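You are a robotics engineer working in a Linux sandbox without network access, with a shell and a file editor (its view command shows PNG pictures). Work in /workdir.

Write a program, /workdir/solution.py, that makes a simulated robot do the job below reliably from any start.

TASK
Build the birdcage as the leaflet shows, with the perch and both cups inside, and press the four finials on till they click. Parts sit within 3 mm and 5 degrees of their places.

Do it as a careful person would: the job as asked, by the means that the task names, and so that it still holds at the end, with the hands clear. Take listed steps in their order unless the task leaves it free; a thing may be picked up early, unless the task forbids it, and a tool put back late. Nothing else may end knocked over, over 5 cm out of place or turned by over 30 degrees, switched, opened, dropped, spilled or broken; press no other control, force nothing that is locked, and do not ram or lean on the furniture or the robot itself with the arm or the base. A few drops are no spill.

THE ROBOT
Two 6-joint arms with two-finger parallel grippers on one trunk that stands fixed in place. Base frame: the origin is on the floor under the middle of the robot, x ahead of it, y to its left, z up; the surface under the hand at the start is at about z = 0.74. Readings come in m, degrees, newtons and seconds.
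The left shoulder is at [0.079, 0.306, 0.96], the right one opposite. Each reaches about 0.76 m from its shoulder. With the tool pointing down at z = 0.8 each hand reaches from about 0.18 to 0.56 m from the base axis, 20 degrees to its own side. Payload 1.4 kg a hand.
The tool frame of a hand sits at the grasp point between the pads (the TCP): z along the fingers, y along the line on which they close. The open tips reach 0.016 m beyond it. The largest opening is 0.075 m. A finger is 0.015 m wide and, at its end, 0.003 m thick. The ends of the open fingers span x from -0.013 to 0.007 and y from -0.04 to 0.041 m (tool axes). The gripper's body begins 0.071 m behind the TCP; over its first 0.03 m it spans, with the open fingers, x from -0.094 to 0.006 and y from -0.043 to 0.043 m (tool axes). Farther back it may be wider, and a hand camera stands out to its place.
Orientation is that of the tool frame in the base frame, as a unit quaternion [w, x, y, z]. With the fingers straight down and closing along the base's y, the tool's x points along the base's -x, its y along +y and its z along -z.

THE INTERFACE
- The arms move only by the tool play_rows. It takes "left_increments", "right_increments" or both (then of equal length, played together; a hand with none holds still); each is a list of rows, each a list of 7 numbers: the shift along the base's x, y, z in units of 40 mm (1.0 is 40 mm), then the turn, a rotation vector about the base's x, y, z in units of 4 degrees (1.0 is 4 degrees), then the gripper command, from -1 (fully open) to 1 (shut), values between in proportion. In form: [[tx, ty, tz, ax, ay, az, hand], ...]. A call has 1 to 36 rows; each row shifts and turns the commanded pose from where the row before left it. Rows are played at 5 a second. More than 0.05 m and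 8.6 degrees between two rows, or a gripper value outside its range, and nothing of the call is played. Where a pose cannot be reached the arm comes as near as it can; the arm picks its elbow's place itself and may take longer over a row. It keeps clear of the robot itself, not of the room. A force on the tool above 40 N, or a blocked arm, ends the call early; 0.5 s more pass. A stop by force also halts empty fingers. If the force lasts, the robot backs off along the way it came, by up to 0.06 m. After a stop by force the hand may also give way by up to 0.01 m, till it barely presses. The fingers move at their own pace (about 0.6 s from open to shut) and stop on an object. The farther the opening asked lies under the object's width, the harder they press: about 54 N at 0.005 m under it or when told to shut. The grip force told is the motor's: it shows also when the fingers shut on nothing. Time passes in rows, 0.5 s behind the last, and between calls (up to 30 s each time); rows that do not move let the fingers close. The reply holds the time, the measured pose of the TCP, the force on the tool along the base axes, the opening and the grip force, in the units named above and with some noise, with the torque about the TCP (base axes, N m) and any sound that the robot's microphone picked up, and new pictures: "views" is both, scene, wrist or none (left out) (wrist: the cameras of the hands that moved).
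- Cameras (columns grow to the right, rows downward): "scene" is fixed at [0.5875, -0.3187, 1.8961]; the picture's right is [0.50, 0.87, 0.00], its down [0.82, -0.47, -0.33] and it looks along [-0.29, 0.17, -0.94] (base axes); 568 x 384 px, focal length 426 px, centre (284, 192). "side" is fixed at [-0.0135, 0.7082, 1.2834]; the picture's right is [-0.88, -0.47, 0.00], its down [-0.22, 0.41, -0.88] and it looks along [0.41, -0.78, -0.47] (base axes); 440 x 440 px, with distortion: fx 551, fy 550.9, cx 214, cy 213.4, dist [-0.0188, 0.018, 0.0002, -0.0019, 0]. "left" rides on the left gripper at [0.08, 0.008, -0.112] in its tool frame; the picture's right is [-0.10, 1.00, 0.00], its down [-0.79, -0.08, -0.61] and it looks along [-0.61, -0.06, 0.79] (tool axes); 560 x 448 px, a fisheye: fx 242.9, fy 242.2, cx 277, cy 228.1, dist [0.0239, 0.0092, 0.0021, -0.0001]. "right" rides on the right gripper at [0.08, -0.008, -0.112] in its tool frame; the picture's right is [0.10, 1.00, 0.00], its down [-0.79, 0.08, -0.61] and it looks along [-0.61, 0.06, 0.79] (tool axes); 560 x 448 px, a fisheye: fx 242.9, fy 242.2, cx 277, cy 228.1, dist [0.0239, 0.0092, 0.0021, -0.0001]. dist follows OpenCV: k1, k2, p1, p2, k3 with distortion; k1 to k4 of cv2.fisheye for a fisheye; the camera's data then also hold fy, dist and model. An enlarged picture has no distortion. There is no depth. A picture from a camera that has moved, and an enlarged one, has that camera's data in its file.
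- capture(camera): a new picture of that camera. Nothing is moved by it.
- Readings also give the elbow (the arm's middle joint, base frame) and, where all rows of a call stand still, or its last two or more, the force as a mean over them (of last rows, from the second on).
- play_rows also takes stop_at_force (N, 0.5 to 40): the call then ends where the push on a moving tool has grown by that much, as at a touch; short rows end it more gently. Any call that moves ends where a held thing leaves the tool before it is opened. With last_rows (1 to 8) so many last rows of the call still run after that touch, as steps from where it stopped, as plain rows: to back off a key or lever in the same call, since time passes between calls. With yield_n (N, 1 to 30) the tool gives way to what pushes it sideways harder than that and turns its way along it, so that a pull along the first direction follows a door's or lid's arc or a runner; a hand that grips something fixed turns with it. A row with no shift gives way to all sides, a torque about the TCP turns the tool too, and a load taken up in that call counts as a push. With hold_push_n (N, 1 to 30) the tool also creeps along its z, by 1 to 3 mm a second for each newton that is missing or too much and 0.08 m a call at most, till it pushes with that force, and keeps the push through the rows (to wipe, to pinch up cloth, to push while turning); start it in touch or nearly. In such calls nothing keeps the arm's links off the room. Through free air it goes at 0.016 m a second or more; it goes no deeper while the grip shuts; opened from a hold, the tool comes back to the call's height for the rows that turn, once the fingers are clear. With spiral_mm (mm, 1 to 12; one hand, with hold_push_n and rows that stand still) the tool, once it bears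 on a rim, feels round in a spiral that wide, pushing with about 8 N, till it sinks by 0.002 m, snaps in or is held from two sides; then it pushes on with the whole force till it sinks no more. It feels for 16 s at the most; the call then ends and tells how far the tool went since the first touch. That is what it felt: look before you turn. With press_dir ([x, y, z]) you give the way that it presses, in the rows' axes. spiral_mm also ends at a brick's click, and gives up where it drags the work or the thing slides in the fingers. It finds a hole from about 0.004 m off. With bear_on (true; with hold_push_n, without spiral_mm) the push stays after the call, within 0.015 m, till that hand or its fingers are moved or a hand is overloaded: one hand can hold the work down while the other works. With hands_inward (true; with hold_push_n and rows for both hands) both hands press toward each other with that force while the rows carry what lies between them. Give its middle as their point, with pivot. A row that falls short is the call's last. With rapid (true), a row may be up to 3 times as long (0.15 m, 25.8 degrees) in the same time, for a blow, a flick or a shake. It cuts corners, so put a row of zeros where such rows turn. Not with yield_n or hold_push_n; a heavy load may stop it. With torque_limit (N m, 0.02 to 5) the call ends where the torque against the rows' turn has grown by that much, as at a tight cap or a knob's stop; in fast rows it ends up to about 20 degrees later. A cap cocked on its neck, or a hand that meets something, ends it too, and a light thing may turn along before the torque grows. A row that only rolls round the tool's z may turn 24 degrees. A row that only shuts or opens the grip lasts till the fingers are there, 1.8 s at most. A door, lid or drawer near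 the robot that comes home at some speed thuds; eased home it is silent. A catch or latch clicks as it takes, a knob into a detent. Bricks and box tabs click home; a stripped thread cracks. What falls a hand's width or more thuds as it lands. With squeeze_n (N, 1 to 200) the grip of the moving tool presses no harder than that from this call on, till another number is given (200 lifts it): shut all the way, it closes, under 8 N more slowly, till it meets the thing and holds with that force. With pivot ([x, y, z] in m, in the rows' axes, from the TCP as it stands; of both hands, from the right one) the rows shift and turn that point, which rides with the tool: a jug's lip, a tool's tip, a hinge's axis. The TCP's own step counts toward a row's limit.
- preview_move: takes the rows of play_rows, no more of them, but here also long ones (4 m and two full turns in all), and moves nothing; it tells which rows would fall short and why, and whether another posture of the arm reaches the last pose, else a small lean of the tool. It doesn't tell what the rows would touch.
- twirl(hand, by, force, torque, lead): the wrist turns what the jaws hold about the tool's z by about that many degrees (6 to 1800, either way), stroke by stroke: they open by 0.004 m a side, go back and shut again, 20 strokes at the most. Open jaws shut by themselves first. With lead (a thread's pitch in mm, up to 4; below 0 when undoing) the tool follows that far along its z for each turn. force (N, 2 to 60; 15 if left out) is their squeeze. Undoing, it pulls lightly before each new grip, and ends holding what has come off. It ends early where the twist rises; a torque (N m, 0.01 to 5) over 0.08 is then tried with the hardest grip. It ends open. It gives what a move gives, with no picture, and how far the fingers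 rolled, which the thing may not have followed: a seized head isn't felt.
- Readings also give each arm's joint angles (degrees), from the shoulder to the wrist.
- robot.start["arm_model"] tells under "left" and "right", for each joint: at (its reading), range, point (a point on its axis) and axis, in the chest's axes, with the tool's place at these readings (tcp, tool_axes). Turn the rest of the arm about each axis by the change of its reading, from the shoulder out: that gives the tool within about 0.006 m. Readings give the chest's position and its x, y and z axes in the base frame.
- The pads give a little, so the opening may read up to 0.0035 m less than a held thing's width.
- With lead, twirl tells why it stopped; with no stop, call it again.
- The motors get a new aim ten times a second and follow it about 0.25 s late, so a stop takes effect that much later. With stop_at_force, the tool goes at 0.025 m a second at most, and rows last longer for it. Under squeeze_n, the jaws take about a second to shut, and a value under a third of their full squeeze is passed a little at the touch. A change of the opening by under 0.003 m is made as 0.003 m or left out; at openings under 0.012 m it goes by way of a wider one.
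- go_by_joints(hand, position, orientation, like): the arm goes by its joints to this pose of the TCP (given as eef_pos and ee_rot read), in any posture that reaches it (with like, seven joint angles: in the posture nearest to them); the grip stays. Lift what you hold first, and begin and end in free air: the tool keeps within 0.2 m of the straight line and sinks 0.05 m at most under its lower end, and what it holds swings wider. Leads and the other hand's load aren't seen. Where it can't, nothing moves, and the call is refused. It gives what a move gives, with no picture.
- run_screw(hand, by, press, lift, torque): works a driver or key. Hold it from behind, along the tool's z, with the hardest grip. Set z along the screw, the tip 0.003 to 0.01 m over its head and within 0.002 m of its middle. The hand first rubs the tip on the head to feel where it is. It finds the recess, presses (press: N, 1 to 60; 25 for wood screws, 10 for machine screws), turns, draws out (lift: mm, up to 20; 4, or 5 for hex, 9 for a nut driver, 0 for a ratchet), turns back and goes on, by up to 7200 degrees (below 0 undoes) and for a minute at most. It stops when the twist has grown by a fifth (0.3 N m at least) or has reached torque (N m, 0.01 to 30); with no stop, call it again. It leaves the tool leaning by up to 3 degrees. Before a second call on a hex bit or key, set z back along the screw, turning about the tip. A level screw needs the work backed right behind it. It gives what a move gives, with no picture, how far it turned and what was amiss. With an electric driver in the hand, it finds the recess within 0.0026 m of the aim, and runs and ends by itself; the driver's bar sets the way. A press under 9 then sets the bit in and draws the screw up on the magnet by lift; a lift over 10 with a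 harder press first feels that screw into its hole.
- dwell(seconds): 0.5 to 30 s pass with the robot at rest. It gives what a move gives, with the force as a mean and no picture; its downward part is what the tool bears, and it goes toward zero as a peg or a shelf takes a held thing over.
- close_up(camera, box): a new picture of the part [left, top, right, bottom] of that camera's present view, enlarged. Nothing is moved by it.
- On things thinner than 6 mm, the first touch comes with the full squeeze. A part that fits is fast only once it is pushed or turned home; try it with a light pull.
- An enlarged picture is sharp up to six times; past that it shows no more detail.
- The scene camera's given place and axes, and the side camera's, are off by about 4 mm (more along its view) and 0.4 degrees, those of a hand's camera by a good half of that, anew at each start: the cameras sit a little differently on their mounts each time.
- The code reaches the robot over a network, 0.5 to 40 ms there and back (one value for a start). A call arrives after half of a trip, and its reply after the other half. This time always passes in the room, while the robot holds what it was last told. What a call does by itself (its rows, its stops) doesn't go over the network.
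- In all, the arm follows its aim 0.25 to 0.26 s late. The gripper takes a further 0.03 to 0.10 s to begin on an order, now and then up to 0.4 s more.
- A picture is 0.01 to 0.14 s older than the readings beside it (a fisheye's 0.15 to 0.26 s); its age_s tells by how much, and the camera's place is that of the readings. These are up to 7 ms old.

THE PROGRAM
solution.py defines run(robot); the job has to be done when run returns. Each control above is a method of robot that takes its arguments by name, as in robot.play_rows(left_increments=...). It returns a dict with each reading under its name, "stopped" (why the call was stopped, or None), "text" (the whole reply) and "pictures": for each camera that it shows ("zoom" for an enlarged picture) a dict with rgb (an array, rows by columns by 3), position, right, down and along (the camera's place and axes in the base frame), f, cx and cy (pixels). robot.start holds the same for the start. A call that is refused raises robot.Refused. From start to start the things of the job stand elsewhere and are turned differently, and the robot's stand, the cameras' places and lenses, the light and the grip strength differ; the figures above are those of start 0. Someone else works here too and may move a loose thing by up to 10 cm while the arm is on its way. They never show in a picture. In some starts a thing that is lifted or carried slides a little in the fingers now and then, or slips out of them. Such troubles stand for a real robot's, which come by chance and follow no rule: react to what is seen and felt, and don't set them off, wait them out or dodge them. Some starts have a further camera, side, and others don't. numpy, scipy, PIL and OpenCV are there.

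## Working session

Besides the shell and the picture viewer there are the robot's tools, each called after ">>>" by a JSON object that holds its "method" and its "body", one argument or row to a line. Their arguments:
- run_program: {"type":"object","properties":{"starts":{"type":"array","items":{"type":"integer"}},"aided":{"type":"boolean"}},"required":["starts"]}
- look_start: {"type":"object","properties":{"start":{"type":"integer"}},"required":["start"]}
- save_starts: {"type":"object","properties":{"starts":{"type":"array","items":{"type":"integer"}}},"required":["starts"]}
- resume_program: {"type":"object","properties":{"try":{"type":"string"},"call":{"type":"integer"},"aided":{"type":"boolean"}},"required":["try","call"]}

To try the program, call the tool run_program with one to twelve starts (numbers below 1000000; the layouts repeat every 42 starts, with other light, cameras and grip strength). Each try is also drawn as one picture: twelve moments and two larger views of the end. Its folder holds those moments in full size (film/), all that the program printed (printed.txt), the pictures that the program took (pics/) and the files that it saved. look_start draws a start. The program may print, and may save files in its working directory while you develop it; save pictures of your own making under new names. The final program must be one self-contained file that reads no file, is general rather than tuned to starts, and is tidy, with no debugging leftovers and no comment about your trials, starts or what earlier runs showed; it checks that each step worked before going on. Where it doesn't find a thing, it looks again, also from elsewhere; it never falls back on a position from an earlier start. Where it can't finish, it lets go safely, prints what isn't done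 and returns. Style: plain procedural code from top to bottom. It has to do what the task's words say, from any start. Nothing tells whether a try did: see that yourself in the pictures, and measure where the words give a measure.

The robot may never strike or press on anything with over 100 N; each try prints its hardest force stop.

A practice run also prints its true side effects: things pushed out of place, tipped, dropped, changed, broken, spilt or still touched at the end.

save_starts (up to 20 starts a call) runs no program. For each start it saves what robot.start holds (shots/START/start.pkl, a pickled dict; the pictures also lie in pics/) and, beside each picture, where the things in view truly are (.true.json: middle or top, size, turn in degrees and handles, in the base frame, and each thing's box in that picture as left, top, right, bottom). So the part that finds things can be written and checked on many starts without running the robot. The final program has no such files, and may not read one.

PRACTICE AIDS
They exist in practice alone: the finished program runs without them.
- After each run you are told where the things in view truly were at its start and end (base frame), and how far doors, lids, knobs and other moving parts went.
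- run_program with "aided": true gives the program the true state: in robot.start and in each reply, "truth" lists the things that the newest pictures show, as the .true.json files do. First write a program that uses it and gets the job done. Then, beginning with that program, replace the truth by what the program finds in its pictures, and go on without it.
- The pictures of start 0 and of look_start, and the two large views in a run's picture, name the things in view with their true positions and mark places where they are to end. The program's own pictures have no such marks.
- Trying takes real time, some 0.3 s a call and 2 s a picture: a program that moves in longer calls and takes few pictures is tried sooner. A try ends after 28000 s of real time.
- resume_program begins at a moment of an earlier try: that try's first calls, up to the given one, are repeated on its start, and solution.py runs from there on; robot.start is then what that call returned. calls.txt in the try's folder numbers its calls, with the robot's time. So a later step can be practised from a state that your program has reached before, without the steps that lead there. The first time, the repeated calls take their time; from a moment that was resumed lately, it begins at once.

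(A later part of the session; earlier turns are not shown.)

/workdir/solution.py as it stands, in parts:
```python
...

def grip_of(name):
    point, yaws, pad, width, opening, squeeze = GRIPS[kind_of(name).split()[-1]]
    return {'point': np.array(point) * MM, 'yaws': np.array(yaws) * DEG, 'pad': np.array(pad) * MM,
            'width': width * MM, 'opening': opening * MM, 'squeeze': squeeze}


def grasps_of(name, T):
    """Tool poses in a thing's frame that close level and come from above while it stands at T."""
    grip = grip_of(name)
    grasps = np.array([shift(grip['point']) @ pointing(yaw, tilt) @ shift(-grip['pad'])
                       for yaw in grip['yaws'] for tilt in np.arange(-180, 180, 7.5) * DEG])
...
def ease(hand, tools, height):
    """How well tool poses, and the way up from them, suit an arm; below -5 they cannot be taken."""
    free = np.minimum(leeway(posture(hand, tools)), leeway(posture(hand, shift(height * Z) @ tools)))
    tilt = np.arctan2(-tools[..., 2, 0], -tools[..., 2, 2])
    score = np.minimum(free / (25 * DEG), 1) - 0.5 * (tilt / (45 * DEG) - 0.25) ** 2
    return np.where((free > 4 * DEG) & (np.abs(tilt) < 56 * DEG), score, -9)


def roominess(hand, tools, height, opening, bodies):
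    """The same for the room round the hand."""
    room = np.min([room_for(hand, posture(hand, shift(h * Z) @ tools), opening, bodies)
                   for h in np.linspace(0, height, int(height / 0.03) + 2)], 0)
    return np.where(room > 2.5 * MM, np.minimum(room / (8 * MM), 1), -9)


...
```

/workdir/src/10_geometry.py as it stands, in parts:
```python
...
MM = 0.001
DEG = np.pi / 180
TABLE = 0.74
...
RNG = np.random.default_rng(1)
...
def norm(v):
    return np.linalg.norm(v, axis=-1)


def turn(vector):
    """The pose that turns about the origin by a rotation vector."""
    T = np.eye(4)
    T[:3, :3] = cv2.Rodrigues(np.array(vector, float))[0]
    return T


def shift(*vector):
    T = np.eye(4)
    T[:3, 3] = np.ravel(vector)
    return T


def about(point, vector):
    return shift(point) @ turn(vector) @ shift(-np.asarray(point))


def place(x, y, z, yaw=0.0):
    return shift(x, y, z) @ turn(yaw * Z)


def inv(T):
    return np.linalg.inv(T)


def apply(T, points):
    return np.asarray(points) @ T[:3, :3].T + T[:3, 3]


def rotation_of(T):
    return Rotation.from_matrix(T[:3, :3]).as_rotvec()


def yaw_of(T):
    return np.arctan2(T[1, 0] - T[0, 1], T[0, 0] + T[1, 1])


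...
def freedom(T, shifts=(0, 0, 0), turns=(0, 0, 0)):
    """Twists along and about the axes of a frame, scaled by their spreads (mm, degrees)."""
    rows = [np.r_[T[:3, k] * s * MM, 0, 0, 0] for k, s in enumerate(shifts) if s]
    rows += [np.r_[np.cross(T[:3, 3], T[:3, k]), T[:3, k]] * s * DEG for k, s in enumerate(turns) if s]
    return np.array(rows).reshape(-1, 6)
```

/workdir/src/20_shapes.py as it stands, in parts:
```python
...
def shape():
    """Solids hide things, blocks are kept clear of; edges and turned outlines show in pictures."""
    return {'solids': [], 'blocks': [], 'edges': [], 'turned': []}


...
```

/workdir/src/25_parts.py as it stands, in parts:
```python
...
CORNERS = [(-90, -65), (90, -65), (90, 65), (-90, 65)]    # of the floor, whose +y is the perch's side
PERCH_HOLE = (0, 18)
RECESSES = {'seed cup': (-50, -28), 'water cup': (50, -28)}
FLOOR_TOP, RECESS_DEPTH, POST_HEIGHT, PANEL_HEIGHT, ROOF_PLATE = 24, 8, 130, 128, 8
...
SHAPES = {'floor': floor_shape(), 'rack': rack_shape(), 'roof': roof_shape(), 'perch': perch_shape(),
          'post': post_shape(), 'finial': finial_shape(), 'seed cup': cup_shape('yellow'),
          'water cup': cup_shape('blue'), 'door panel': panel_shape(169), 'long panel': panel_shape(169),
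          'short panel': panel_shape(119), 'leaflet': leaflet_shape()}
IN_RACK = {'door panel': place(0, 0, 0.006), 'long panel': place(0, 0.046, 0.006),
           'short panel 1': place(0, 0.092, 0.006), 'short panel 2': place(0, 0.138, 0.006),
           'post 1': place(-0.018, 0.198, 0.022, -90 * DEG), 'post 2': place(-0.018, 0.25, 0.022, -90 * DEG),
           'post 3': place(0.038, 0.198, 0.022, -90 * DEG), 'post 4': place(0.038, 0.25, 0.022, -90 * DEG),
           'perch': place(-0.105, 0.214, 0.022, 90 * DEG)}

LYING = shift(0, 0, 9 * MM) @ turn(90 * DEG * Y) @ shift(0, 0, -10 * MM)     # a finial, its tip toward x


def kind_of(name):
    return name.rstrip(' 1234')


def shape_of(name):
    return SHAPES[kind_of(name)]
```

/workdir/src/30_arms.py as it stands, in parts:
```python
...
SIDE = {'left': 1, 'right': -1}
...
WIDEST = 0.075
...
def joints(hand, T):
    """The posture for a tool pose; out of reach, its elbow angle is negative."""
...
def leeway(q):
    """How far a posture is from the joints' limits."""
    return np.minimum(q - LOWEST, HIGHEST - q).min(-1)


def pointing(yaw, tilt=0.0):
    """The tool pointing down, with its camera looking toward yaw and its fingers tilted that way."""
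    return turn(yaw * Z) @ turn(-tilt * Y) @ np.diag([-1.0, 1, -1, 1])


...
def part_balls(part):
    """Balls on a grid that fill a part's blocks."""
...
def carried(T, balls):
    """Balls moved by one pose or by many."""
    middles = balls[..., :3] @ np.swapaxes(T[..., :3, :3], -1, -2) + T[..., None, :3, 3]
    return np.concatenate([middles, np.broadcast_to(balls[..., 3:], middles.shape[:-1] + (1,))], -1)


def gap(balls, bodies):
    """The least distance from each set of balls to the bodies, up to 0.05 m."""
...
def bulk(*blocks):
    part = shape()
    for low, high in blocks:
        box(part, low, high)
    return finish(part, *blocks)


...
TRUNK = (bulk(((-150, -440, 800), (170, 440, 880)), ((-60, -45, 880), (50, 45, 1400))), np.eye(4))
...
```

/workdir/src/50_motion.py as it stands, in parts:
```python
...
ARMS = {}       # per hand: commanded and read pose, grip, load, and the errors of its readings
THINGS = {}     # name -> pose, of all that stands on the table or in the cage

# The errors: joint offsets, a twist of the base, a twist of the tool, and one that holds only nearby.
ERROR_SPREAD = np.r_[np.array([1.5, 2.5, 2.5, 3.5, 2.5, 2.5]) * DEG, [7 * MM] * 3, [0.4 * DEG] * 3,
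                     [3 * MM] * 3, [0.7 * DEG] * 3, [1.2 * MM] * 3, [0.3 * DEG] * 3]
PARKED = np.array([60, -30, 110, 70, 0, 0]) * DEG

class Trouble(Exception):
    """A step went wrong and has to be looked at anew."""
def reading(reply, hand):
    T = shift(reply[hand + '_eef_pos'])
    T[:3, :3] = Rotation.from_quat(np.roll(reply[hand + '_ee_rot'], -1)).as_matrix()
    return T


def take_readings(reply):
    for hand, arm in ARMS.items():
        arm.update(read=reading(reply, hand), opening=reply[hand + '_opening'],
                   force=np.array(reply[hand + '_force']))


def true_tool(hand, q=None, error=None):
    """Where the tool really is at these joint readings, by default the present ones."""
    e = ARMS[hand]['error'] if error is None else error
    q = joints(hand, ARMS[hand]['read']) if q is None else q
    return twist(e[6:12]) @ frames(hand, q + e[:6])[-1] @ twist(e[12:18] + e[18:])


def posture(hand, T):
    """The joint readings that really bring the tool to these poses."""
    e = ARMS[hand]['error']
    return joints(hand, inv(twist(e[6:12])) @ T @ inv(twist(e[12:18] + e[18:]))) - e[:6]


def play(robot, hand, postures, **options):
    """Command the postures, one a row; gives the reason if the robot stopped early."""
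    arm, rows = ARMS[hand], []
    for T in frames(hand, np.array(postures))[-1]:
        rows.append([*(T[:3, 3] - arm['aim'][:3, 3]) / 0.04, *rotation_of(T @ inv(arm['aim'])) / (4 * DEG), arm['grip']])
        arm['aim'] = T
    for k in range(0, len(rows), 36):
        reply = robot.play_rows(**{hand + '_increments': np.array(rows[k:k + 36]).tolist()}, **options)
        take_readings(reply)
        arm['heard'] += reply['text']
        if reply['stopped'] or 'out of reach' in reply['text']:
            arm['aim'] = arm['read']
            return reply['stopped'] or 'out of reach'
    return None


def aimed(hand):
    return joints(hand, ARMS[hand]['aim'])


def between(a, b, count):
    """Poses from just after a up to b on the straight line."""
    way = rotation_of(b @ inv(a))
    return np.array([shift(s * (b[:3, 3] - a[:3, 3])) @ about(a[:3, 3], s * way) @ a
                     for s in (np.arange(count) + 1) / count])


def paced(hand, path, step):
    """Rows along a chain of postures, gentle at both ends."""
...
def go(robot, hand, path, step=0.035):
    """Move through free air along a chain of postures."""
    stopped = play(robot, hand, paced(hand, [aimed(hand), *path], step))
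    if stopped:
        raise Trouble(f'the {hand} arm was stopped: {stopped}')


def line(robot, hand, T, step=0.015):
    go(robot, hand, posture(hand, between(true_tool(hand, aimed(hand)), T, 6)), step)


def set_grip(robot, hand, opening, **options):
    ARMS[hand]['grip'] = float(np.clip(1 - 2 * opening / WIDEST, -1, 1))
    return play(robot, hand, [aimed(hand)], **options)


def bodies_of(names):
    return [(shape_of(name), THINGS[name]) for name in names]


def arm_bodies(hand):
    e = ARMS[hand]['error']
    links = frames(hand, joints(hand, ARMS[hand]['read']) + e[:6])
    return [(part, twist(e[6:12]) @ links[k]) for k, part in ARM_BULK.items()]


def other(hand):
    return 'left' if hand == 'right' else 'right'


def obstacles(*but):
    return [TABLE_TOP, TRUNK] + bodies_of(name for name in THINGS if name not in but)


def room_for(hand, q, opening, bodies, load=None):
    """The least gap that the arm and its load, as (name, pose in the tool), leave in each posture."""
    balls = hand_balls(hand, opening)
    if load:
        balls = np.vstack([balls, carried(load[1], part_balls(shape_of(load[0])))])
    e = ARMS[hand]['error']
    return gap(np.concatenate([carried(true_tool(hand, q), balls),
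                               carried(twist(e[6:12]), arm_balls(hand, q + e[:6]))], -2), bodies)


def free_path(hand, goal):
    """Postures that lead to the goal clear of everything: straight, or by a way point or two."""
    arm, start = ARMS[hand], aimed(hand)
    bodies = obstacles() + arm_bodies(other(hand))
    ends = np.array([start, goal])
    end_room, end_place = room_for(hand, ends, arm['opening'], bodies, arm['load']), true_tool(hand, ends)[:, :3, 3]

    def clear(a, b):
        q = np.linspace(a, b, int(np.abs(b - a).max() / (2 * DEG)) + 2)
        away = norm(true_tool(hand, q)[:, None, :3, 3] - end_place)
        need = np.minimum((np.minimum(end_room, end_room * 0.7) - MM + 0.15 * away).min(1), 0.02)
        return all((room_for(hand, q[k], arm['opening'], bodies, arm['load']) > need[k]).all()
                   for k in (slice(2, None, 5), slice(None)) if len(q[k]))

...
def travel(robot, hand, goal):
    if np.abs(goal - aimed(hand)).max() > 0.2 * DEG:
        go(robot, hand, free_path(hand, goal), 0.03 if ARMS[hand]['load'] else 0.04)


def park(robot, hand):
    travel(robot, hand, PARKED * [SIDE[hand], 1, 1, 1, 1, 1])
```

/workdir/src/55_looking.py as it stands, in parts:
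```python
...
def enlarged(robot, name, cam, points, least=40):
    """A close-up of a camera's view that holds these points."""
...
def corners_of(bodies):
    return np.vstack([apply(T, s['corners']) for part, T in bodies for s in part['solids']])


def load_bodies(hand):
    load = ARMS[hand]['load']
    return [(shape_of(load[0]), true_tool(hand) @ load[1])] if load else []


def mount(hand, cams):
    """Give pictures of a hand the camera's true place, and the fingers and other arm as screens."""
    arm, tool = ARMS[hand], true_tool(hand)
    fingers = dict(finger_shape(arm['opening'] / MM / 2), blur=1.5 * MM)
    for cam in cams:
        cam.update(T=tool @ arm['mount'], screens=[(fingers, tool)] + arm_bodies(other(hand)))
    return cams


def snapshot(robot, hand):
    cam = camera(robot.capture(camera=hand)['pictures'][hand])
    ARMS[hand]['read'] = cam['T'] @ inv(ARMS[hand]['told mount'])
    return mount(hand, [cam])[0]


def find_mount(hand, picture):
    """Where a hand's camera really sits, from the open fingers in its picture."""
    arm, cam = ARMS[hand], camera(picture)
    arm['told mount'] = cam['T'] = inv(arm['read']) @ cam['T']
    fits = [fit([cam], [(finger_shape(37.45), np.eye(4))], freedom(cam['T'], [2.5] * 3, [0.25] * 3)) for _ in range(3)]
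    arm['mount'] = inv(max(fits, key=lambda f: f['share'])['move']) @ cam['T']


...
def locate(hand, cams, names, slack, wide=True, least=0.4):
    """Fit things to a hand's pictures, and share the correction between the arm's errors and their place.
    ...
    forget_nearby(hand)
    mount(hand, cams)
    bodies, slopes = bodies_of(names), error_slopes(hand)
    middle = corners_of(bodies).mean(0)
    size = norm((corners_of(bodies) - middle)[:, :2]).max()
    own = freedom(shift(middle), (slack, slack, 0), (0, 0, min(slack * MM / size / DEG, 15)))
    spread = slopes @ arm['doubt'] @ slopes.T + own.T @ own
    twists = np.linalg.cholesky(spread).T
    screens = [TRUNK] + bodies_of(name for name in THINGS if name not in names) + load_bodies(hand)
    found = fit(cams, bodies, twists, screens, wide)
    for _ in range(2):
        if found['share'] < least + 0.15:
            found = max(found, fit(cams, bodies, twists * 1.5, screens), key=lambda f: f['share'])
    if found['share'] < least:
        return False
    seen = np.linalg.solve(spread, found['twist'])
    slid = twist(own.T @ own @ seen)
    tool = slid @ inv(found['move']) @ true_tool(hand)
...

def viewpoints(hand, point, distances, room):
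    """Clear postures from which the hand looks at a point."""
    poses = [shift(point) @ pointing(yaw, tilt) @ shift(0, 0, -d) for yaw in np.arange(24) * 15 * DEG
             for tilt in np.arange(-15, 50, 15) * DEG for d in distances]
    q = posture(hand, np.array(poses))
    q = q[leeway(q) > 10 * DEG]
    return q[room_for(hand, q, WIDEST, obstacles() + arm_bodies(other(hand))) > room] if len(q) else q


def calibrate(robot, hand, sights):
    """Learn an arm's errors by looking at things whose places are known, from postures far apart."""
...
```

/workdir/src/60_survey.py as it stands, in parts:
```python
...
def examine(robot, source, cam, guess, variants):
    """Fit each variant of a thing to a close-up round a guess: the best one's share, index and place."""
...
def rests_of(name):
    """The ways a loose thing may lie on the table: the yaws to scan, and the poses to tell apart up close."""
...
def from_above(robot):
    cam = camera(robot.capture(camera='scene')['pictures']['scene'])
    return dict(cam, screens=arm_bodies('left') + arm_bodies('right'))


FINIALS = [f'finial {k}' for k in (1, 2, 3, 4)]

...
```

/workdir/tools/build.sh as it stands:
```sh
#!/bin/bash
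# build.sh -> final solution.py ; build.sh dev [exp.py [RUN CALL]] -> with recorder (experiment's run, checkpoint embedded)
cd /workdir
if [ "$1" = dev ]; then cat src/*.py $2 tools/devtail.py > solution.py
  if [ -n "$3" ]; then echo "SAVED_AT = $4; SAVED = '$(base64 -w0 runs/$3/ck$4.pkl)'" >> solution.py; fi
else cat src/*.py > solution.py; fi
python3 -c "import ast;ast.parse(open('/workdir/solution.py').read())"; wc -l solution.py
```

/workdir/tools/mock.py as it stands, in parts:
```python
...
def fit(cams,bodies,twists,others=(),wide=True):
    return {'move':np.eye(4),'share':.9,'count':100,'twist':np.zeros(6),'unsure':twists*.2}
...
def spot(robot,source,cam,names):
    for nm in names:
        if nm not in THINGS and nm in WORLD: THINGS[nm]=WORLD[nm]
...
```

```bash
cd /workdir; python3 - <<'E'
s=open('src/50_motion.py').read()
s=s.replace("""THINGS = {}     # name -> pose, of all that stands on the table or in the cage
""","""THINGS = {}     # name -> pose, of all that stands on the table or in the cage
PLACED = {}     # name -> pose on the cage's floor, of the parts that are built in
""")
s=s.replace("""        arm['heard'] += reply['text']
        if reply['stopped'] or 'out of reach' in reply['text']:
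            arm['aim'] = arm['read']
            return reply['stopped'] or 'out of reach'
    return None
""","""        arm['heard'] += reply['text']
        stopped = reply['stopped'] or ('out of reach' if 'out of reach' in reply['text'] else None)
        if stopped:
            arm['aim'] = arm['read']
        if arm['load'] and arm['opening'] < grip_of(arm['load'][0])['width'] / 2:
            name, arm['load'] = arm['load'][0], None
            raise Trouble(f'the {name} slipped out of the fingers')
        if stopped:
            return stopped
    return None
""")
s=s.replace("""        raise Trouble(f'the {hand} arm was stopped: {stopped}')
""","""        raise Trouble(f'the {hand} arm was stopped: {stopped}')
    arm = ARMS[hand]        # the robot's own aim creeps away from the sum of the rows, so follow it
    arm['aim'] = between(arm['aim'], arm['read'], 4)[0]
""")
s=s.replace("""def other(hand):
    return 'left' if hand == 'right' else 'right'
""","""def load_pose(hand):
    return true_tool(hand) @ ARMS[hand]['load'][1]


def load_bodies(hand):
    return [(shape_of(ARMS[hand]['load'][0]), load_pose(hand))] if ARMS[hand]['load'] else []


def other(hand):
    return 'left' if hand == 'right' else 'right'
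""")
s=s.replace("""def room_for(""","""def surroundings(hand):
    return obstacles() + arm_bodies(other(hand)) + load_bodies(other(hand))


def room_for(""")
s=s.replace("    bodies = obstacles() + arm_bodies(other(hand))\n","    bodies = surroundings(hand)\n")
s=s.replace("> 0.2 * DEG:","> 1.5 * DEG:")
open('src/50_motion.py','w').write(s)

s=open('src/55_looking.py').read()
a=s.index("def load_bodies"); b=s.index("def mount(")
s=s[:a]+s[b:]
s=s.replace("""def viewpoints(hand, point, distances, room):""","""def viewpoints(hand, point, distances, room, tilts=(-15, 0, 15, 30, 45)):""")
s=s.replace("for tilt in np.arange(-15, 50, 15) * DEG for","for tilt in np.array(tilts) * DEG for")
s=s.replace("obstacles() + arm_bodies(other(hand))","surroundings(hand)")
s=s.replace("if name not in names) + load_bodies(hand)","if name not in names)\n    screens += load_bodies(hand) + load_bodies(other(hand))")
open('src/55_looking.py','w').write(s)

s=open('src/25_parts.py').read()
s=s.replace("""

LYING = shift""","""
LYING = shift""")
s=s.replace("""def kind_of(name):""","""CUPS = list(RECESSES)
POSTS = [f'post {k}' for k in (1, 2, 3, 4)]
PANELS = ['long panel', 'short panel 1', 'short panel 2', 'door panel']
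FINIALS = [f'finial {k}' for k in (1, 2, 3, 4)]
ROUND = range(0, 360, 15)


def seats(spots, z, yaws):
    return np.array([place(x * MM, y * MM, z * MM, yaw * DEG) for x, y in spots for yaw in yaws])


# Where each kind of part belongs on the floor, as the leaflet shows it.
ROOF_LEVEL = FLOOR_TOP + POST_HEIGHT
SEATS = {**{name: seats([spot], FLOOR_TOP - RECESS_DEPTH, ROUND) for name, spot in RECESSES.items()},
         'perch': seats([PERCH_HOLE], FLOOR_TOP, (0, 180)),
         'post': np.vstack([seats([corner], FLOOR_TOP, [90 * k]) for k, corner in enumerate(CORNERS)]),
         'long panel': seats([(0, 65)], FLOOR_TOP, (0, 180)), 'door panel': seats([(0, -65)], FLOOR_TOP, (0, 180)),
         'short panel': seats([(-90, 0), (90, 0)], FLOOR_TOP, (90, 270)),
         'roof': seats([(0, 0)], ROOF_LEVEL, (0, 180)), 'finial': seats(CORNERS, ROOF_LEVEL + ROOF_PLATE, ROUND)}

# Per kind: the gripped point, the yaws to grip it from, where the pads meet it, its width there, the opening
# to come with, how high to lift it, how far it slides into its seat (mm and degrees), and the squeeze (N).
GRIPS = {'floor': ((0, -28, 20.5), (90, 270), (1, 0, 11), 63, 75, 30, 0, 200),
         'cup': ((0, 0, 20), ROUND, (-2, 0, 6), 36, 56, 30, RECESS_DEPTH, 10),
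         'perch': ((0, 0, 59), (0, 180), (-5, 0, -4), 13, 34, 35, 15, 200),
         'post': ((0, 0, 108), (0, 90, 180, 270), (-4, 0, 0), 20, 38, 35, 16, 200),
         'panel': ((0, 0, 121), (0, 180), (-7, 0, -6), 8, 28, 40, POST_HEIGHT, 200),
         'roof': ((0, 0, 69), ROUND, (-3, 0, 4), 26, 50, 30, 20, 200),
         'finial': ((0, 0, 9), ROUND, (1, 0, 11), 18, 32, 30, 12, 200)}


def kind_of(name):""")
s=s.rstrip('\n')+"""


def grip_of(name):
    point, yaws, pad, width, opening, lift, depth, squeeze = GRIPS[kind_of(name).split()[-1]]
    return {'point': np.array(point) * MM, 'yaws': np.array(yaws) * DEG, 'pad': np.array(pad) * MM, 'width': width * MM,
            'opening': opening * MM, 'lift': lift * MM, 'depth': depth * MM, 'squeeze': squeeze}


"""
open('src/25_parts.py','w').write(s)

s=open('src/60_survey.py').read()
a=s.index("FINIALS = [")
s=s[:a]+'''def spot_all(robot, source, cam):
    for names in (['floor'], ['roof'], ['leaflet']):
        spot(robot, source, cam, names)
    if 'rack' not in THINGS:
        spot(robot, source, cam, ['rack'])
        THINGS.update({name: THINGS['rack'] @ T for name, T in IN_RACK.items() if 'rack' in THINGS})
    THINGS.update({name: THINGS['floor'] @ T for name, T in PLACED.items() if 'floor' in THINGS})
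    for names in (['water cup'], FINIALS, ['seed cup']):
        spot(robot, source, cam, names)


def missing():
    return [name for name in ['floor', 'rack', 'roof', *CUPS, *FINIALS] if name not in THINGS]


def survey(robot):
    """Find whatever is not known, from above and failing that with the hands' cameras."""
    if missing():
        for hand in ARMS:
            park(robot, hand)
        spot_all(robot, 'scene', from_above(robot))
    for x, y in itertools.product((0.45, 0.28, 0.6), (-0.15, -0.45, 0.15)):
        hand = 'left' if y > 0 else 'right'
        options = viewpoints(hand, (x, y, TABLE), (0.22, 0.3), 0.06) if missing() else []
        if len(options):
            park(robot, other(hand))
            travel(robot, hand, options[leeway(options).argmax()])
            spot_all(robot, hand, snapshot(robot, hand))
    if missing():
        raise Trouble('nowhere to be seen: ' + ', '.join(missing()))


def wake(robot):
    THINGS.clear()
    PLACED.clear()
    for hand in SIDE:
        T = reading(robot.start, hand)
        ARMS[hand] = {'aim': T, 'grip': -1.0, 'load': None, 'heard': '', 'error': np.zeros(len(ERROR_SPREAD)),
                      'doubt': np.diag(ERROR_SPREAD ** 2), 'looked from': joints(hand, T)}
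    take_readings(robot.start)
    for hand in SIDE:
        find_mount(hand, robot.start['pictures'][hand])


'''
open('src/60_survey.py','w').write(s)
E
cat > src/70_planning.py <<'E'
# ---------------------------------------------------------------- choosing grasps and places

HOVER = 0.05        # how far over a thing the open hand stops to look at it
CLEAR = 0.025       # how far over its seat's mouth a part is brought


def grasps_of(name, T):
    """Tool poses in a thing's frame that close about level and come from above while it stands at T."""
    grip = grip_of(name)
    grasps = np.array([shift(grip['point']) @ pointing(yaw, tilt) @ shift(-grip['pad'])
                       for yaw in grip['yaws'] for tilt in np.arange(-180, 180, 7.5) * DEG])
    tools = T @ grasps
    return grasps[(np.abs(tools[:, 2, 1]) < 0.27) & (tools[:, 2, 2] < -0.55)]


def ease(hand, tools, height):
    """How well tool poses, and the way up from them, suit an arm; below -5 they cannot be taken."""
    free = np.minimum(leeway(posture(hand, tools)), leeway(posture(hand, shift(height * Z) @ tools)))
    tilt = np.arctan2(-tools[..., 2, 0], -tools[..., 2, 2])
    score = np.minimum(free / (25 * DEG), 1) - 0.5 * (tilt / (45 * DEG) - 0.25) ** 2 - 2 * np.abs(tools[..., 2, 1])
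    return np.where((free > 4 * DEG) & (np.abs(tilt) < 56 * DEG), score, -9)


def roominess(hand, tools, height, opening, bodies):
    """The same for the room round the hand."""
    room = np.min([room_for(hand, posture(hand, shift(h * Z) @ tools), opening, bodies)
                   for h in np.linspace(0, height, int(height / 0.03) + 2)], 0)
    return np.where(room > 2.5 * MM, np.minimum(room / (8 * MM), 1), -9)


def plan_move(name, goals, drop, costs=0.0, start=None):
    """The best hand, grasp and goal for lifting a thing and lowering it by so much to a goal."""
    start = THINGS[name] if start is None else start
    goals, opening, plans = np.array(goals), grip_of(name)['opening'], []
    others = obstacles(name)
    for hand in ARMS:
        grasps = grasps_of(name, start)
        grasps = grasps[ease(hand, start @ grasps, HOVER) > -5]
        if not len(grasps):
            continue
        itself = [] if name == 'floor' else [(shape_of(name), start)]
        taking = ease(hand, start @ grasps, HOVER) + roominess(hand, start @ grasps, HOVER, opening, others + itself)
        best = np.argsort(-taking)[:60]
        grasps, taking = grasps[best], taking[best]
        score = taking + ease(hand, goals[:, None] @ grasps, drop) - np.reshape(costs, (-1, 1))
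        for first in range(0, 3000, 300):
            goal, grasp = np.unravel_index(np.argsort(-score, axis=None)[first:first + 300], score.shape)
            if not len(goal) or score[goal[0], grasp[0]] < -4:
                break
            total = score[goal, grasp] + roominess(hand, goals[goal] @ grasps[grasp], drop, opening, others)
            k = total.argmax()
            if total[k] > -4:
                plans.append({'score': total[k], 'name': name, 'hand': hand, 'grasp': grasps[grasp[k]],
                              'goal': goals[goal[k]]})
                break
    return best_of(plans)


def best_of(plans):
    return max(filter(None, plans), key=lambda plan: plan['score'], default=None)


def approach_of(name):
    """How high over its seat a part arrives: a panel has to pass the posts' pins too."""
    return grip_of(name)['depth'] + CLEAR + (0.015 if name in PANELS else 0)


def reach(name, floors):
    """For floor poses and each of a part's seats, how well the best grasp suits both taking and fitting."""
    goals = floors[:, None] @ SEATS[kind_of(name)]
    result = np.full(goals.shape[:2], -9.0)
    for hand in ARMS:
        grasps = grasps_of(name, THINGS[name])
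        taking = ease(hand, THINGS[name] @ grasps, HOVER)
        for grasp, score in zip(grasps[taking > -5], taking[taking > -5]):
            result = np.maximum(result, np.minimum(score, ease(hand, goals @ grasp, approach_of(name))))
    return result


def worst_reach(names, floors, free):
    """How well like parts can be shared out among these seats, judged by the hardest one."""
    table = [reach(name, floors) for name in names]
    return np.max([np.min([np.ones(len(floors))] + [row[:, k] for row, k in zip(table, order)], 0)
                   for order in itertools.permutations(free, len(names))], 0)


def footprint(T, margin):
    """The floor's place and the room round it, as a body."""
    return bulk(((-106 - margin, -81 - margin, 0), (106 + margin, 81 + margin, 200))), T


def in_the_way(T):
    body = footprint(T, 15)
    return [name for name in CUPS + FINIALS if gap(carried(THINGS[name], part_balls(shape_of(name))), [body]) < 0]


def work_place():
    """Where the floor should lie so that the arms can bring every part to its seat."""
    floors = np.array([THINGS['floor']] + [place(x, y, TABLE, yaw * DEG) for x in np.arange(0.28, 0.42, 0.02)
                                           for y in np.arange(-0.16, 0.16, 0.02) for yaw in range(0, 360, 15)])
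    balls = carried(floors, part_balls(SHAPES['floor']))
    room = gap(balls, bodies_of(name for name in THINGS if name not in ['floor', *CUPS, *FINIALS]))
    floors = floors[(room > 0.025) & (balls[..., 0].min(1) > 0.205)]
    score = worst_reach(POSTS, floors, range(4))
    best = np.argsort(-score)[:150]
    floors, score = floors[best], score[best]
    for name in PANELS + ['perch', 'roof']:
        sides = reach(name, floors).reshape(len(floors), -1, 2).max(-1)
        score = np.minimum(score, sides.min(-1))
    score = 3 * np.minimum(score, 0.6) - 0.06 * np.array([len(in_the_way(T)) for T in floors])
    score += 0.3 * (floors == THINGS['floor']).all((1, 2))
    for k in np.argsort(-score):
        if (floors[k] == THINGS['floor']).all() or plan_move('floor', floors[k:k + 1], 0.03):
            return floors[k]
    raise Trouble('there is no place to build the cage')


def free_spots(name, floor):
    """Open places on the table, with what it costs to take a small thing there."""
    spots = np.array(list(itertools.product(np.arange(0.24, 0.56, 0.035), np.arange(-0.55, 0.4, 0.035), [TABLE])))
    balls = np.c_[spots, np.full(len(spots), 0.03)][:, None]
    room = gap(balls, [footprint(floor, 25)] + bodies_of(other for other in THINGS if other != name))
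    cost = norm(spots - THINGS[name][:3, 3]) + 8 * np.maximum(0.04 - room, 0)
    best = np.argsort(np.where(room > 0.015, cost, 9))[:min(40, (room > 0.015).sum())]
    return spots[best], cost[best]


def lies(name):
    return THINGS[name][2, 2] < 0.7


def plan_aside(name, floor):
    """Stand a cup or a finial on an open spot; a finial that cannot be stood up at once is laid handier."""
    spots, cost = free_spots(name, floor)
    leans = np.array([0, 10, 20] if lies(name) else [0]) * DEG
    rests = [shift(0, 0, 9 * MM * np.sin(lean)) @ turn(lean * Y) for lean in leans]
    goals = [place(*spot, yaw * DEG) @ rest for spot in spots for yaw in ROUND for rest in rests]
    plan = plan_move(name, goals, 0.03, np.ravel(np.repeat(cost, len(ROUND))[:, None] + 2 * leans))
    if plan or not lies(name):
        return plan
    goals = [place(*spot, yaw * DEG) @ LYING for spot in spots for yaw in ROUND]
    return plan_move(name, goals, 0.03)


def free_seats(name):
    taken = [T[:3, 3] for T in PLACED.values()] + [np.ones(3)]
    return [k for k, T in enumerate(SEATS[kind_of(name)]) if norm(taken - T[:3, 3]).min() > MM]


def plan_fit(name):
    """Bring a part to a free seat; a post must leave the others a corner that they can reach."""
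    free, costs = free_seats(name), 0.0
    if name in POSTS:
        rest = [post for post in POSTS if post != name and post not in PLACED]
        after = [worst_reach(rest, THINGS['floor'][None], set(free) - {k})[0] for k in free]
        costs = np.minimum(3 * (0.5 - np.minimum(after, 0.5)), 3)
    return plan_move(name, THINGS['floor'] @ SEATS[kind_of(name)][free], approach_of(name), costs)


E
cat > src/75_handling.py <<'E'
# ---------------------------------------------------------------- taking and setting down

def settle(robot, hand, T, tolerance):
    """Creep to a true tool pose against the joints' friction."""
    for _ in range(3):
        if norm(true_tool(hand)[:3, 3] - T[:3, 3]) > tolerance:
            play(robot, hand, [aimed(hand) + 0.6 * (posture(hand, T) - joints(hand, ARMS[hand]['read']))])


def commanded(hand):
    return true_tool(hand, aimed(hand))


def nudge(robot, hand, move, step=0.01, **options):
    """Move the commanded pose by a motion of the world, which keeps its lead over the friction."""
    T = commanded(hand)
    return play(robot, hand, paced(hand, [aimed(hand), *posture(hand, between(T, move @ T, 4))], step), **options)


def press_down(robot, hand, depth, force):
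    """Lower the hand by up to this depth, in small steps, till it bears with this force."""
    for step in np.diff(np.linspace(0, depth, int(np.ceil(max(depth, 0) / 0.003)) + 1)):
        if ARMS[hand]['force'][2] > force:
            break
        if play(robot, hand, posture(hand, between(commanded(hand), shift(-step * Z) @ commanded(hand), 2))):
            break


def unload(robot, hand):
    """Take back the push that the soft joints store."""
    if ARMS[hand]['force'][2] > 4:
        nudge(robot, hand, shift((ARMS[hand]['force'][2] - 2) / STIFFNESS * Z), 0.005)


def see(robot, hand, names, slack):
    """Find things with a hand's camera, small ones also in a close-up."""
    cam, points = snapshot(robot, hand), corners_of(bodies_of(names))
    cams = [cam] if np.ptp(points, axis=0).max() > 0.06 else [cam, enlarged(robot, hand, cam, points)]
    if not locate(hand, cams, names, slack):
        lose(names[0])


def lose(name):
    """Forget a thing that is not where it was, so that it is looked for anew."""
    for gone in cage() if name == 'floor' else [name] if name not in IN_RACK else []:
        del THINGS[gone]
    raise Trouble(f'the {name} is not where it was')


def cage():
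    return ['floor', *PLACED]


def see_load(hand, cams, shifts=(1, 0.3, 1), turns=(0.5, 1, 0.5), drops=()):
    """Find how the load sits between the fingers; it may also have slid down by about one of the drops."""
    name, held = ARMS[hand]['load']
    tool = true_tool(hand)
    twists, screens = freedom(tool @ shift(grip_of(name)['pad']), shifts, turns), [TRUNK] + bodies_of(THINGS)
    found = fit(cams, load_bodies(hand), twists, screens)
    for drop in drops:
        lower = [(part, shift(-drop * Z) @ T) for part, T in load_bodies(hand)]
        slid = fit(cams, lower, np.vstack([twists, np.r_[4 * MM * Z, 0, 0, 0]]), screens)
        if slid['share'] > found['share'] + 0.05:
            found = dict(slid, move=slid['move'] @ shift(-drop * Z))
    if found['share'] > 0.3:
        ARMS[hand]['load'] = (name, inv(tool) @ found['move'] @ tool @ held)


def check_load(hand, cams):
    see_load(hand, cams, (1.5, 0.3, 1.5), (0.7, 1.5, 0.7), (0.008, 0.018))


def take(robot, plan):
    """Come down on a thing, looking on the way, grip it and lift it."""
    name, hand, grasp = plan['name'], plan['hand'], plan['grasp']
    arm, grip = ARMS[hand], grip_of(name)
    park(robot, other(hand))
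    arm['grip'] = 1 - 2 * grip['opening'] / WIDEST
    travel(robot, hand, posture(hand, shift(HOVER * Z) @ THINGS[name] @ grasp))
    beside = [n for n in ['rack', *IN_RACK] if name in IN_RACK and n in THINGS and n != name and n not in PLACED]
    see(robot, hand, [name] + beside, 2.5)
    line(robot, hand, shift(0.022 * Z) @ THINGS[name] @ grasp)
    see(robot, hand, [name], 1.0)
    line(robot, hand, THINGS[name] @ grasp, 0.01)
    settle(robot, hand, THINGS[name] @ grasp, MM)
    held = inv(true_tool(hand)) @ THINGS[name]
    set_grip(robot, hand, 0, squeeze_n=grip['squeeze'])
    if not -4.5 * MM < arm['opening'] - grip['width'] < 2.5 * MM:
        set_grip(robot, hand, grip['opening'], squeeze_n=200)
        nudge(robot, hand, shift(HOVER * Z))
        lose(name)
    arm['load'] = (name, shift((held - inv(grasp))[:3, 3] * [1, 0, 1]) @ inv(grasp))
    arm['taken from'] = THINGS.pop(name)
    if nudge(robot, hand, shift(grip['lift'] * Z)):
        raise Trouble(f'the {name} does not lift')


def let_go(robot, hand, T):
    """Open the hand, leaving its load at T, and draw it up."""
    arm = ARMS[hand]
    unload(robot, hand)
    name, arm['load'] = arm['load'][0], None
    THINGS[name] = T
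    set_grip(robot, hand, grip_of(name)['opening'], squeeze_n=200)
    nudge(robot, hand, shift(0.03 * Z), 0.012)


def set_down(robot, hand, goal):
    """Carry the load to a place on the table and let it go there once it stands."""
    arm = ARMS[hand]
    travel(robot, hand, posture(hand, shift(0.03 * Z) @ goal @ inv(arm['load'][1])))
    check_load(hand, [snapshot(robot, hand)])
    line(robot, hand, shift(0.003 * Z) @ goal @ inv(arm['load'][1]), 0.008)
    press_down(robot, hand, 0.009, 3)
    let_go(robot, hand, goal)


def put_aside(robot, name, floor):
    """Move a cup or a finial to an open spot, and look at how it has come to rest."""
    plan = plan_aside(name, floor)
    if not plan:
        raise Trouble(f'the {name} is out of reach')
    hand, goal = plan['hand'], plan['goal']
    take(robot, plan)
    set_down(robot, hand, goal)
    del THINGS[name]
    rests = rests_of(name)[1]
    guess = place(*apply(goal, grip_of(name)['point'])[:2], TABLE, yaw_of(goal))
    share, k, T = examine(robot, hand, snapshot(robot, hand), guess, [[(shape_of(name), rest)] for rest in rests])
    if share > 0.5:
        THINGS[name] = T @ rests[k]


E
cat > src/80_fitting.py <<'E'
# ---------------------------------------------------------------- fitting parts into the cage

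def entries_of(name, seat):
    """How a part enters its seat: its pose on the floor at each mouth, its point that leads, the post it meets."""
    depth = grip_of(name)['depth']
    if name not in PANELS:
        return [(shift(depth * Z) @ seat, np.array([0, 0, -depth if name in ['perch', *POSTS] else 0]), None)]
    half = shape_of(name)['blocks'][0, 1, 0]
    slant, result = turn(0.009 / (2 * half) * Y), []       # one corner goes into its groove 9 mm before the other
    for end in (1, -1):
        corner = end * half * X
        post = min(POSTS, key=lambda post: norm(PLACED[post][:3, 3] - apply(seat, corner)))
        result.append((seat @ shift(depth * Z + corner - end * 1.5 * MM * X) @ slant @ shift(-corner), corner, post))
    return result


def height_over(hand, pose, point=(0, 0, 0)):
    """How far a point of the load is above where it would be at this pose on the floor."""
    return apply(load_pose(hand), point)[2] - apply(THINGS['floor'] @ pose, point)[2]


def see_cage(robot, eye, spot=None):
    """Find the cage with a hand's camera, with a close-up of a spot on it; gives the pictures."""
    cams = [snapshot(robot, eye)]
    if spot is not None:
        cams.append(enlarged(robot, eye, cams[0], apply(THINGS['floor'], spot) + 0.012 * np.vstack([np.eye(3), -np.eye(3)])))
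    if not locate(eye, cams, cage(), 1.0, least=0.28):
        lose('floor')
    return cams


def miss(robot, hand, eye, pose, point, post):
    """Look how far sideways the load's leading point is off its mouth."""
    cams = see_cage(robot, eye, apply(pose, point) if eye == hand else None)
    if eye == hand:
        see_load(hand, cams)
    else:
        see_load(hand, cams, (2, 2, 2), (0.7, 0.7, 0.7))
    mouth = apply(THINGS['floor'] @ pose, point)
    if post:
        screens = bodies_of(name for name in cage() if name != post) + load_bodies(hand)
        found = fit(cams, bodies_of([post]), freedom(THINGS[post], (0.4, 0.4, 0.3), (0.3, 0.3, 1.5)), screens)
        mouth = apply(found['move'], mouth) if found['share'] > 0.35 else mouth
    off, view = apply(load_pose(hand), point) - mouth, cams[0]['T'][:3, 3] - mouth
    if eye == hand and ARMS[hand]['force'][2] > 5 and abs(off[2]) < 3.5 * MM:
        return off - view * off[2] / view[2]        # it touches, so what seems to be height is distance from the eye
    return off * [1, 1, 0]


def peck(robot, hand, pose, point, sideways, up, down):
    """Lift the load, move it sideways, turn it about its point to match the pose, and lower it again."""
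    T = commanded(hand) @ ARMS[hand]['load'][1]
    T = shift(sideways) @ about(apply(T, point), rotation_of(THINGS['floor'] @ pose @ inv(T))) @ commanded(hand)
    heights = np.r_[up, np.linspace(up, up - down, int(down / 0.0017) + 2)]
    play(robot, hand, posture(hand, np.array([shift(h * Z) @ T for h in heights])))


def feel_in(robot, hand, eye, pose, point, post):
    """Try again and again, looking at each miss, till the load's point sinks into its mouth."""
    arm, stray = ARMS[hand], np.zeros(3)
    sideways = -miss(robot, hand, eye, pose, point, post)
    up, down = 0.0, np.clip(height_over(hand, pose, point) + 0.002, 0, 0.008)
    for attempt in range(16):
        peck(robot, hand, pose, point, sideways, up, down)
        press_down(robot, hand, height_over(hand, pose, point) + 0.007, 7)
        if height_over(hand, pose, point) < -4.2 * MM:
            return
        before, stray = stray, RNG.normal(size=3) * [1, 1, 0] * min(0.12 * attempt, 1) * MM
        sideways = stray - before - 0.8 * (miss(robot, hand, eye, pose, point, post) - before)
        up = 0.004 + max(arm['force'][2], 0) / STIFFNESS
        down = 0.007
    raise Trouble(f'the {arm["load"][0]} does not go in')


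def slide_home(robot, hand, eye, seat):
    """Lower a part that has entered till it sits; where it sticks, ease it and line it up anew."""
    arm = ARMS[hand]
    for _ in range(5):
        height = height_over(hand, seat)
        if height > 0.02:
            lead = commanded(hand)[2, 3] - true_tool(hand)[2, 3]
            nudge(robot, hand, shift((height + lead) * Z) @ THINGS['floor'] @ seat @ inv(commanded(hand) @ arm['load'][1]))
            nudge(robot, hand, shift((0.006 - height) * Z), 0.008, stop_at_force=14)
        press_down(robot, hand, height_over(hand, seat) + 0.008, 11)
        unload(robot, hand)
        sideways = -miss(robot, hand, eye, seat, np.zeros(3), None)
        if height_over(hand, seat) < 2.5 * MM and norm(sideways) < 3 * MM:
            return
        peck(robot, hand, seat, np.zeros(3), sideways, 0.003, 0.002)
    raise Trouble(f'the {arm["load"][0]} does not go home')


def press_till_click(robot, hand, seat):
    arm = ARMS[hand]
    arm['heard'] = ''
    for _ in range(14):
        if 'click' in arm['heard'].lower() or arm['force'][2] > 33:
            break
        press_down(robot, hand, 0.002, 33)
    if 'click' not in arm['heard'].lower():
        raise Trouble(f'the {arm["load"][0]} does not click')


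def watch(robot, eye):
    """Have the free hand look at the top of the cage from the side."""
    options = viewpoints(eye, apply(THINGS['floor'], (0, 0, 0.15)), (0.2, 0.25, 0.3), 0.04, (45, 60, 75))
    if not len(options):
        raise Trouble(f'the {eye} hand gets no view of the cage')
    distance = norm(true_tool(eye, options)[:, :3, 3] - THINGS['floor'][:3, 3])
    travel(robot, eye, options[np.argmax(np.minimum(leeway(options), 0.4) - 2 * distance - 0.2 * np.abs(options[:, 5]))])


def sits(robot, hand, name):
    """Look whether a part that was let go is in its seat."""
    cams = see_cage(robot, hand)
    screens = bodies_of(other for other in cage() if other != name)
    found = fit(cams, bodies_of([name]), freedom(THINGS[name], (1, 1, 2), (0.7, 0.7, 2)), screens)
    middle = corners_of(bodies_of([name])).mean(0)
    return found['share'] > 0.3 and norm(apply(found['move'], middle) - middle) < 3 * MM


def fit_part(robot, plan):
    name, hand = plan['name'], plan['hand']
    arm, eye, kind = ARMS[hand], other(hand) if name == 'roof' else hand, SEATS[kind_of(name)]
    seat = kind[norm((THINGS['floor'] @ kind - plan['goal']).reshape(len(kind), -1)).argmin()]
    take(robot, plan)
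    travel(robot, hand, posture(hand, shift(approach_of(name) * Z) @ THINGS['floor'] @ seat @ inv(arm['load'][1])))
    if eye == hand:
        check_load(hand, see_cage(robot, hand))
    else:
        check_load(hand, [snapshot(robot, hand)])
        watch(robot, eye)
        see_load(hand, see_cage(robot, eye), (4, 4, 4), (1, 1, 1))
    entries = entries_of(name, seat)
    line(robot, hand, shift((0.027 if name in PANELS else 0.007) * Z) @ THINGS['floor'] @ entries[0][0] @ inv(arm['load'][1]), 0.008)
    for entry in entries:
        feel_in(robot, hand, eye, *entry)
    if name in FINIALS:
        press_till_click(robot, hand, seat)
    else:
        slide_home(robot, hand, eye, seat)
    let_go(robot, hand, THINGS['floor'] @ seat)
    PLACED[name] = seat
    if not sits(robot, eye, name):
        print(f'the {name} does not seem to sit')


E
cat > src/90_job.py <<'E'
# ---------------------------------------------------------------- the job

STEPS = [[*CUPS, 'perch'], POSTS, PANELS[:3], ['door panel'], ['roof'], FINIALS]


def learn_arms(robot):
    rack = ['rack', *IN_RACK]
    for hand, sights in (('right', [['floor'], ['roof'], ['floor']]), ('left', [['floor'], rack, rack, ['floor']])):
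        park(robot, other(hand))
        calibrate(robot, hand, [(names, 2) for names in sights])


def lay_floor(robot):
    """Clear a place that both arms reach well, and lay the floor there."""
    goal = work_place()
    for _ in range(12):
        survey(robot)
        names = in_the_way(goal)
        if not names:
            break
        names = [name for name in names if plan_aside(name, goal)] or names
        put_aside(robot, names[0], goal)
    if norm(THINGS['floor'] - goal).max() > 0.02:
        plan = plan_move('floor', [goal], 0.03)
        if not plan or in_the_way(goal):
            raise Trouble('the floor cannot be brought to its place')
        take(robot, plan)
        set_down(robot, plan['hand'], goal)
        see(robot, plan['hand'], ['floor'], 3)


def add_one(robot, names):
    """Fit whichever of these parts is handiest."""
    if names[0] in FINIALS:
        names = names[:1]
        for _ in range(4):
            if lies(names[0]):
                put_aside(robot, names[0], THINGS['floor'])
                survey(robot)
    plan = best_of(plan_fit(name) for name in names)
    if not plan:
        raise Trouble('out of reach: ' + ', '.join(names))
    fit_part(robot, plan)


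def run(robot):
    wake(robot)
    survey(robot)
    learn_arms(robot)
    lay_floor(robot)
    for step in STEPS:
        while not set(step) <= set(PLACED):
            add_one(robot, [name for name in step if name not in PLACED])
    for hand in ARMS:
        park(robot, hand)
E
sed -i 's/^PARKED = /STIFFNESS = 2200    # of a hand that presses down, N per m\nPARKED = /' src/50_motion.py
cat tools/mock.py | grep -n "click"; tools/build.sh dev; time python3 tools/mock.py 27 20 24 7
```

```text
35:        if any(ARMS[h]['load'] and 'finial' in ARMS[h]['load'][0] for h in SIDE) and s.T[h][2,3]>.89: r['text']='click'
1718 solution.py
start 27: Traceback (most recent call last):
  File "solution.py", line 1715, in run
  File "solution.py", line 1654, in run
  File "solution.py", line 1643, in add_one
Trouble: out of reach: finial 1

clock 547.0999999999979 calls 484 cpu 20
start 20: Traceback (most recent call last):
  File "solution.py", line 1715, in run
  File "solution.py", line 1654, in run
  File "solution.py", line 1643, in add_one
Trouble: out of reach: finial 1

clock 581.2999999999978 calls 991 cpu 25
start 24: Traceback (most recent call last):
  File "solution.py", line 1715, in run
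  File "solution.py", line 1654, in run
  File "solution.py", line 1643, in add_one
Trouble: out of reach: short panel 2

clock 343.0999999999994 calls 1290 cpu 16
start 7: Traceback (most recent call last):
  File "solution.py", line 1715, in run
  File "solution.py", line 1654, in run
  File "solution.py", line 1643, in add_one
Trouble: out of reach: finial 2

clock 678.9999999999983 calls 1890 cpu 29
real	1m31.033s
user	1m28.569s
sys	0m1.210s
```

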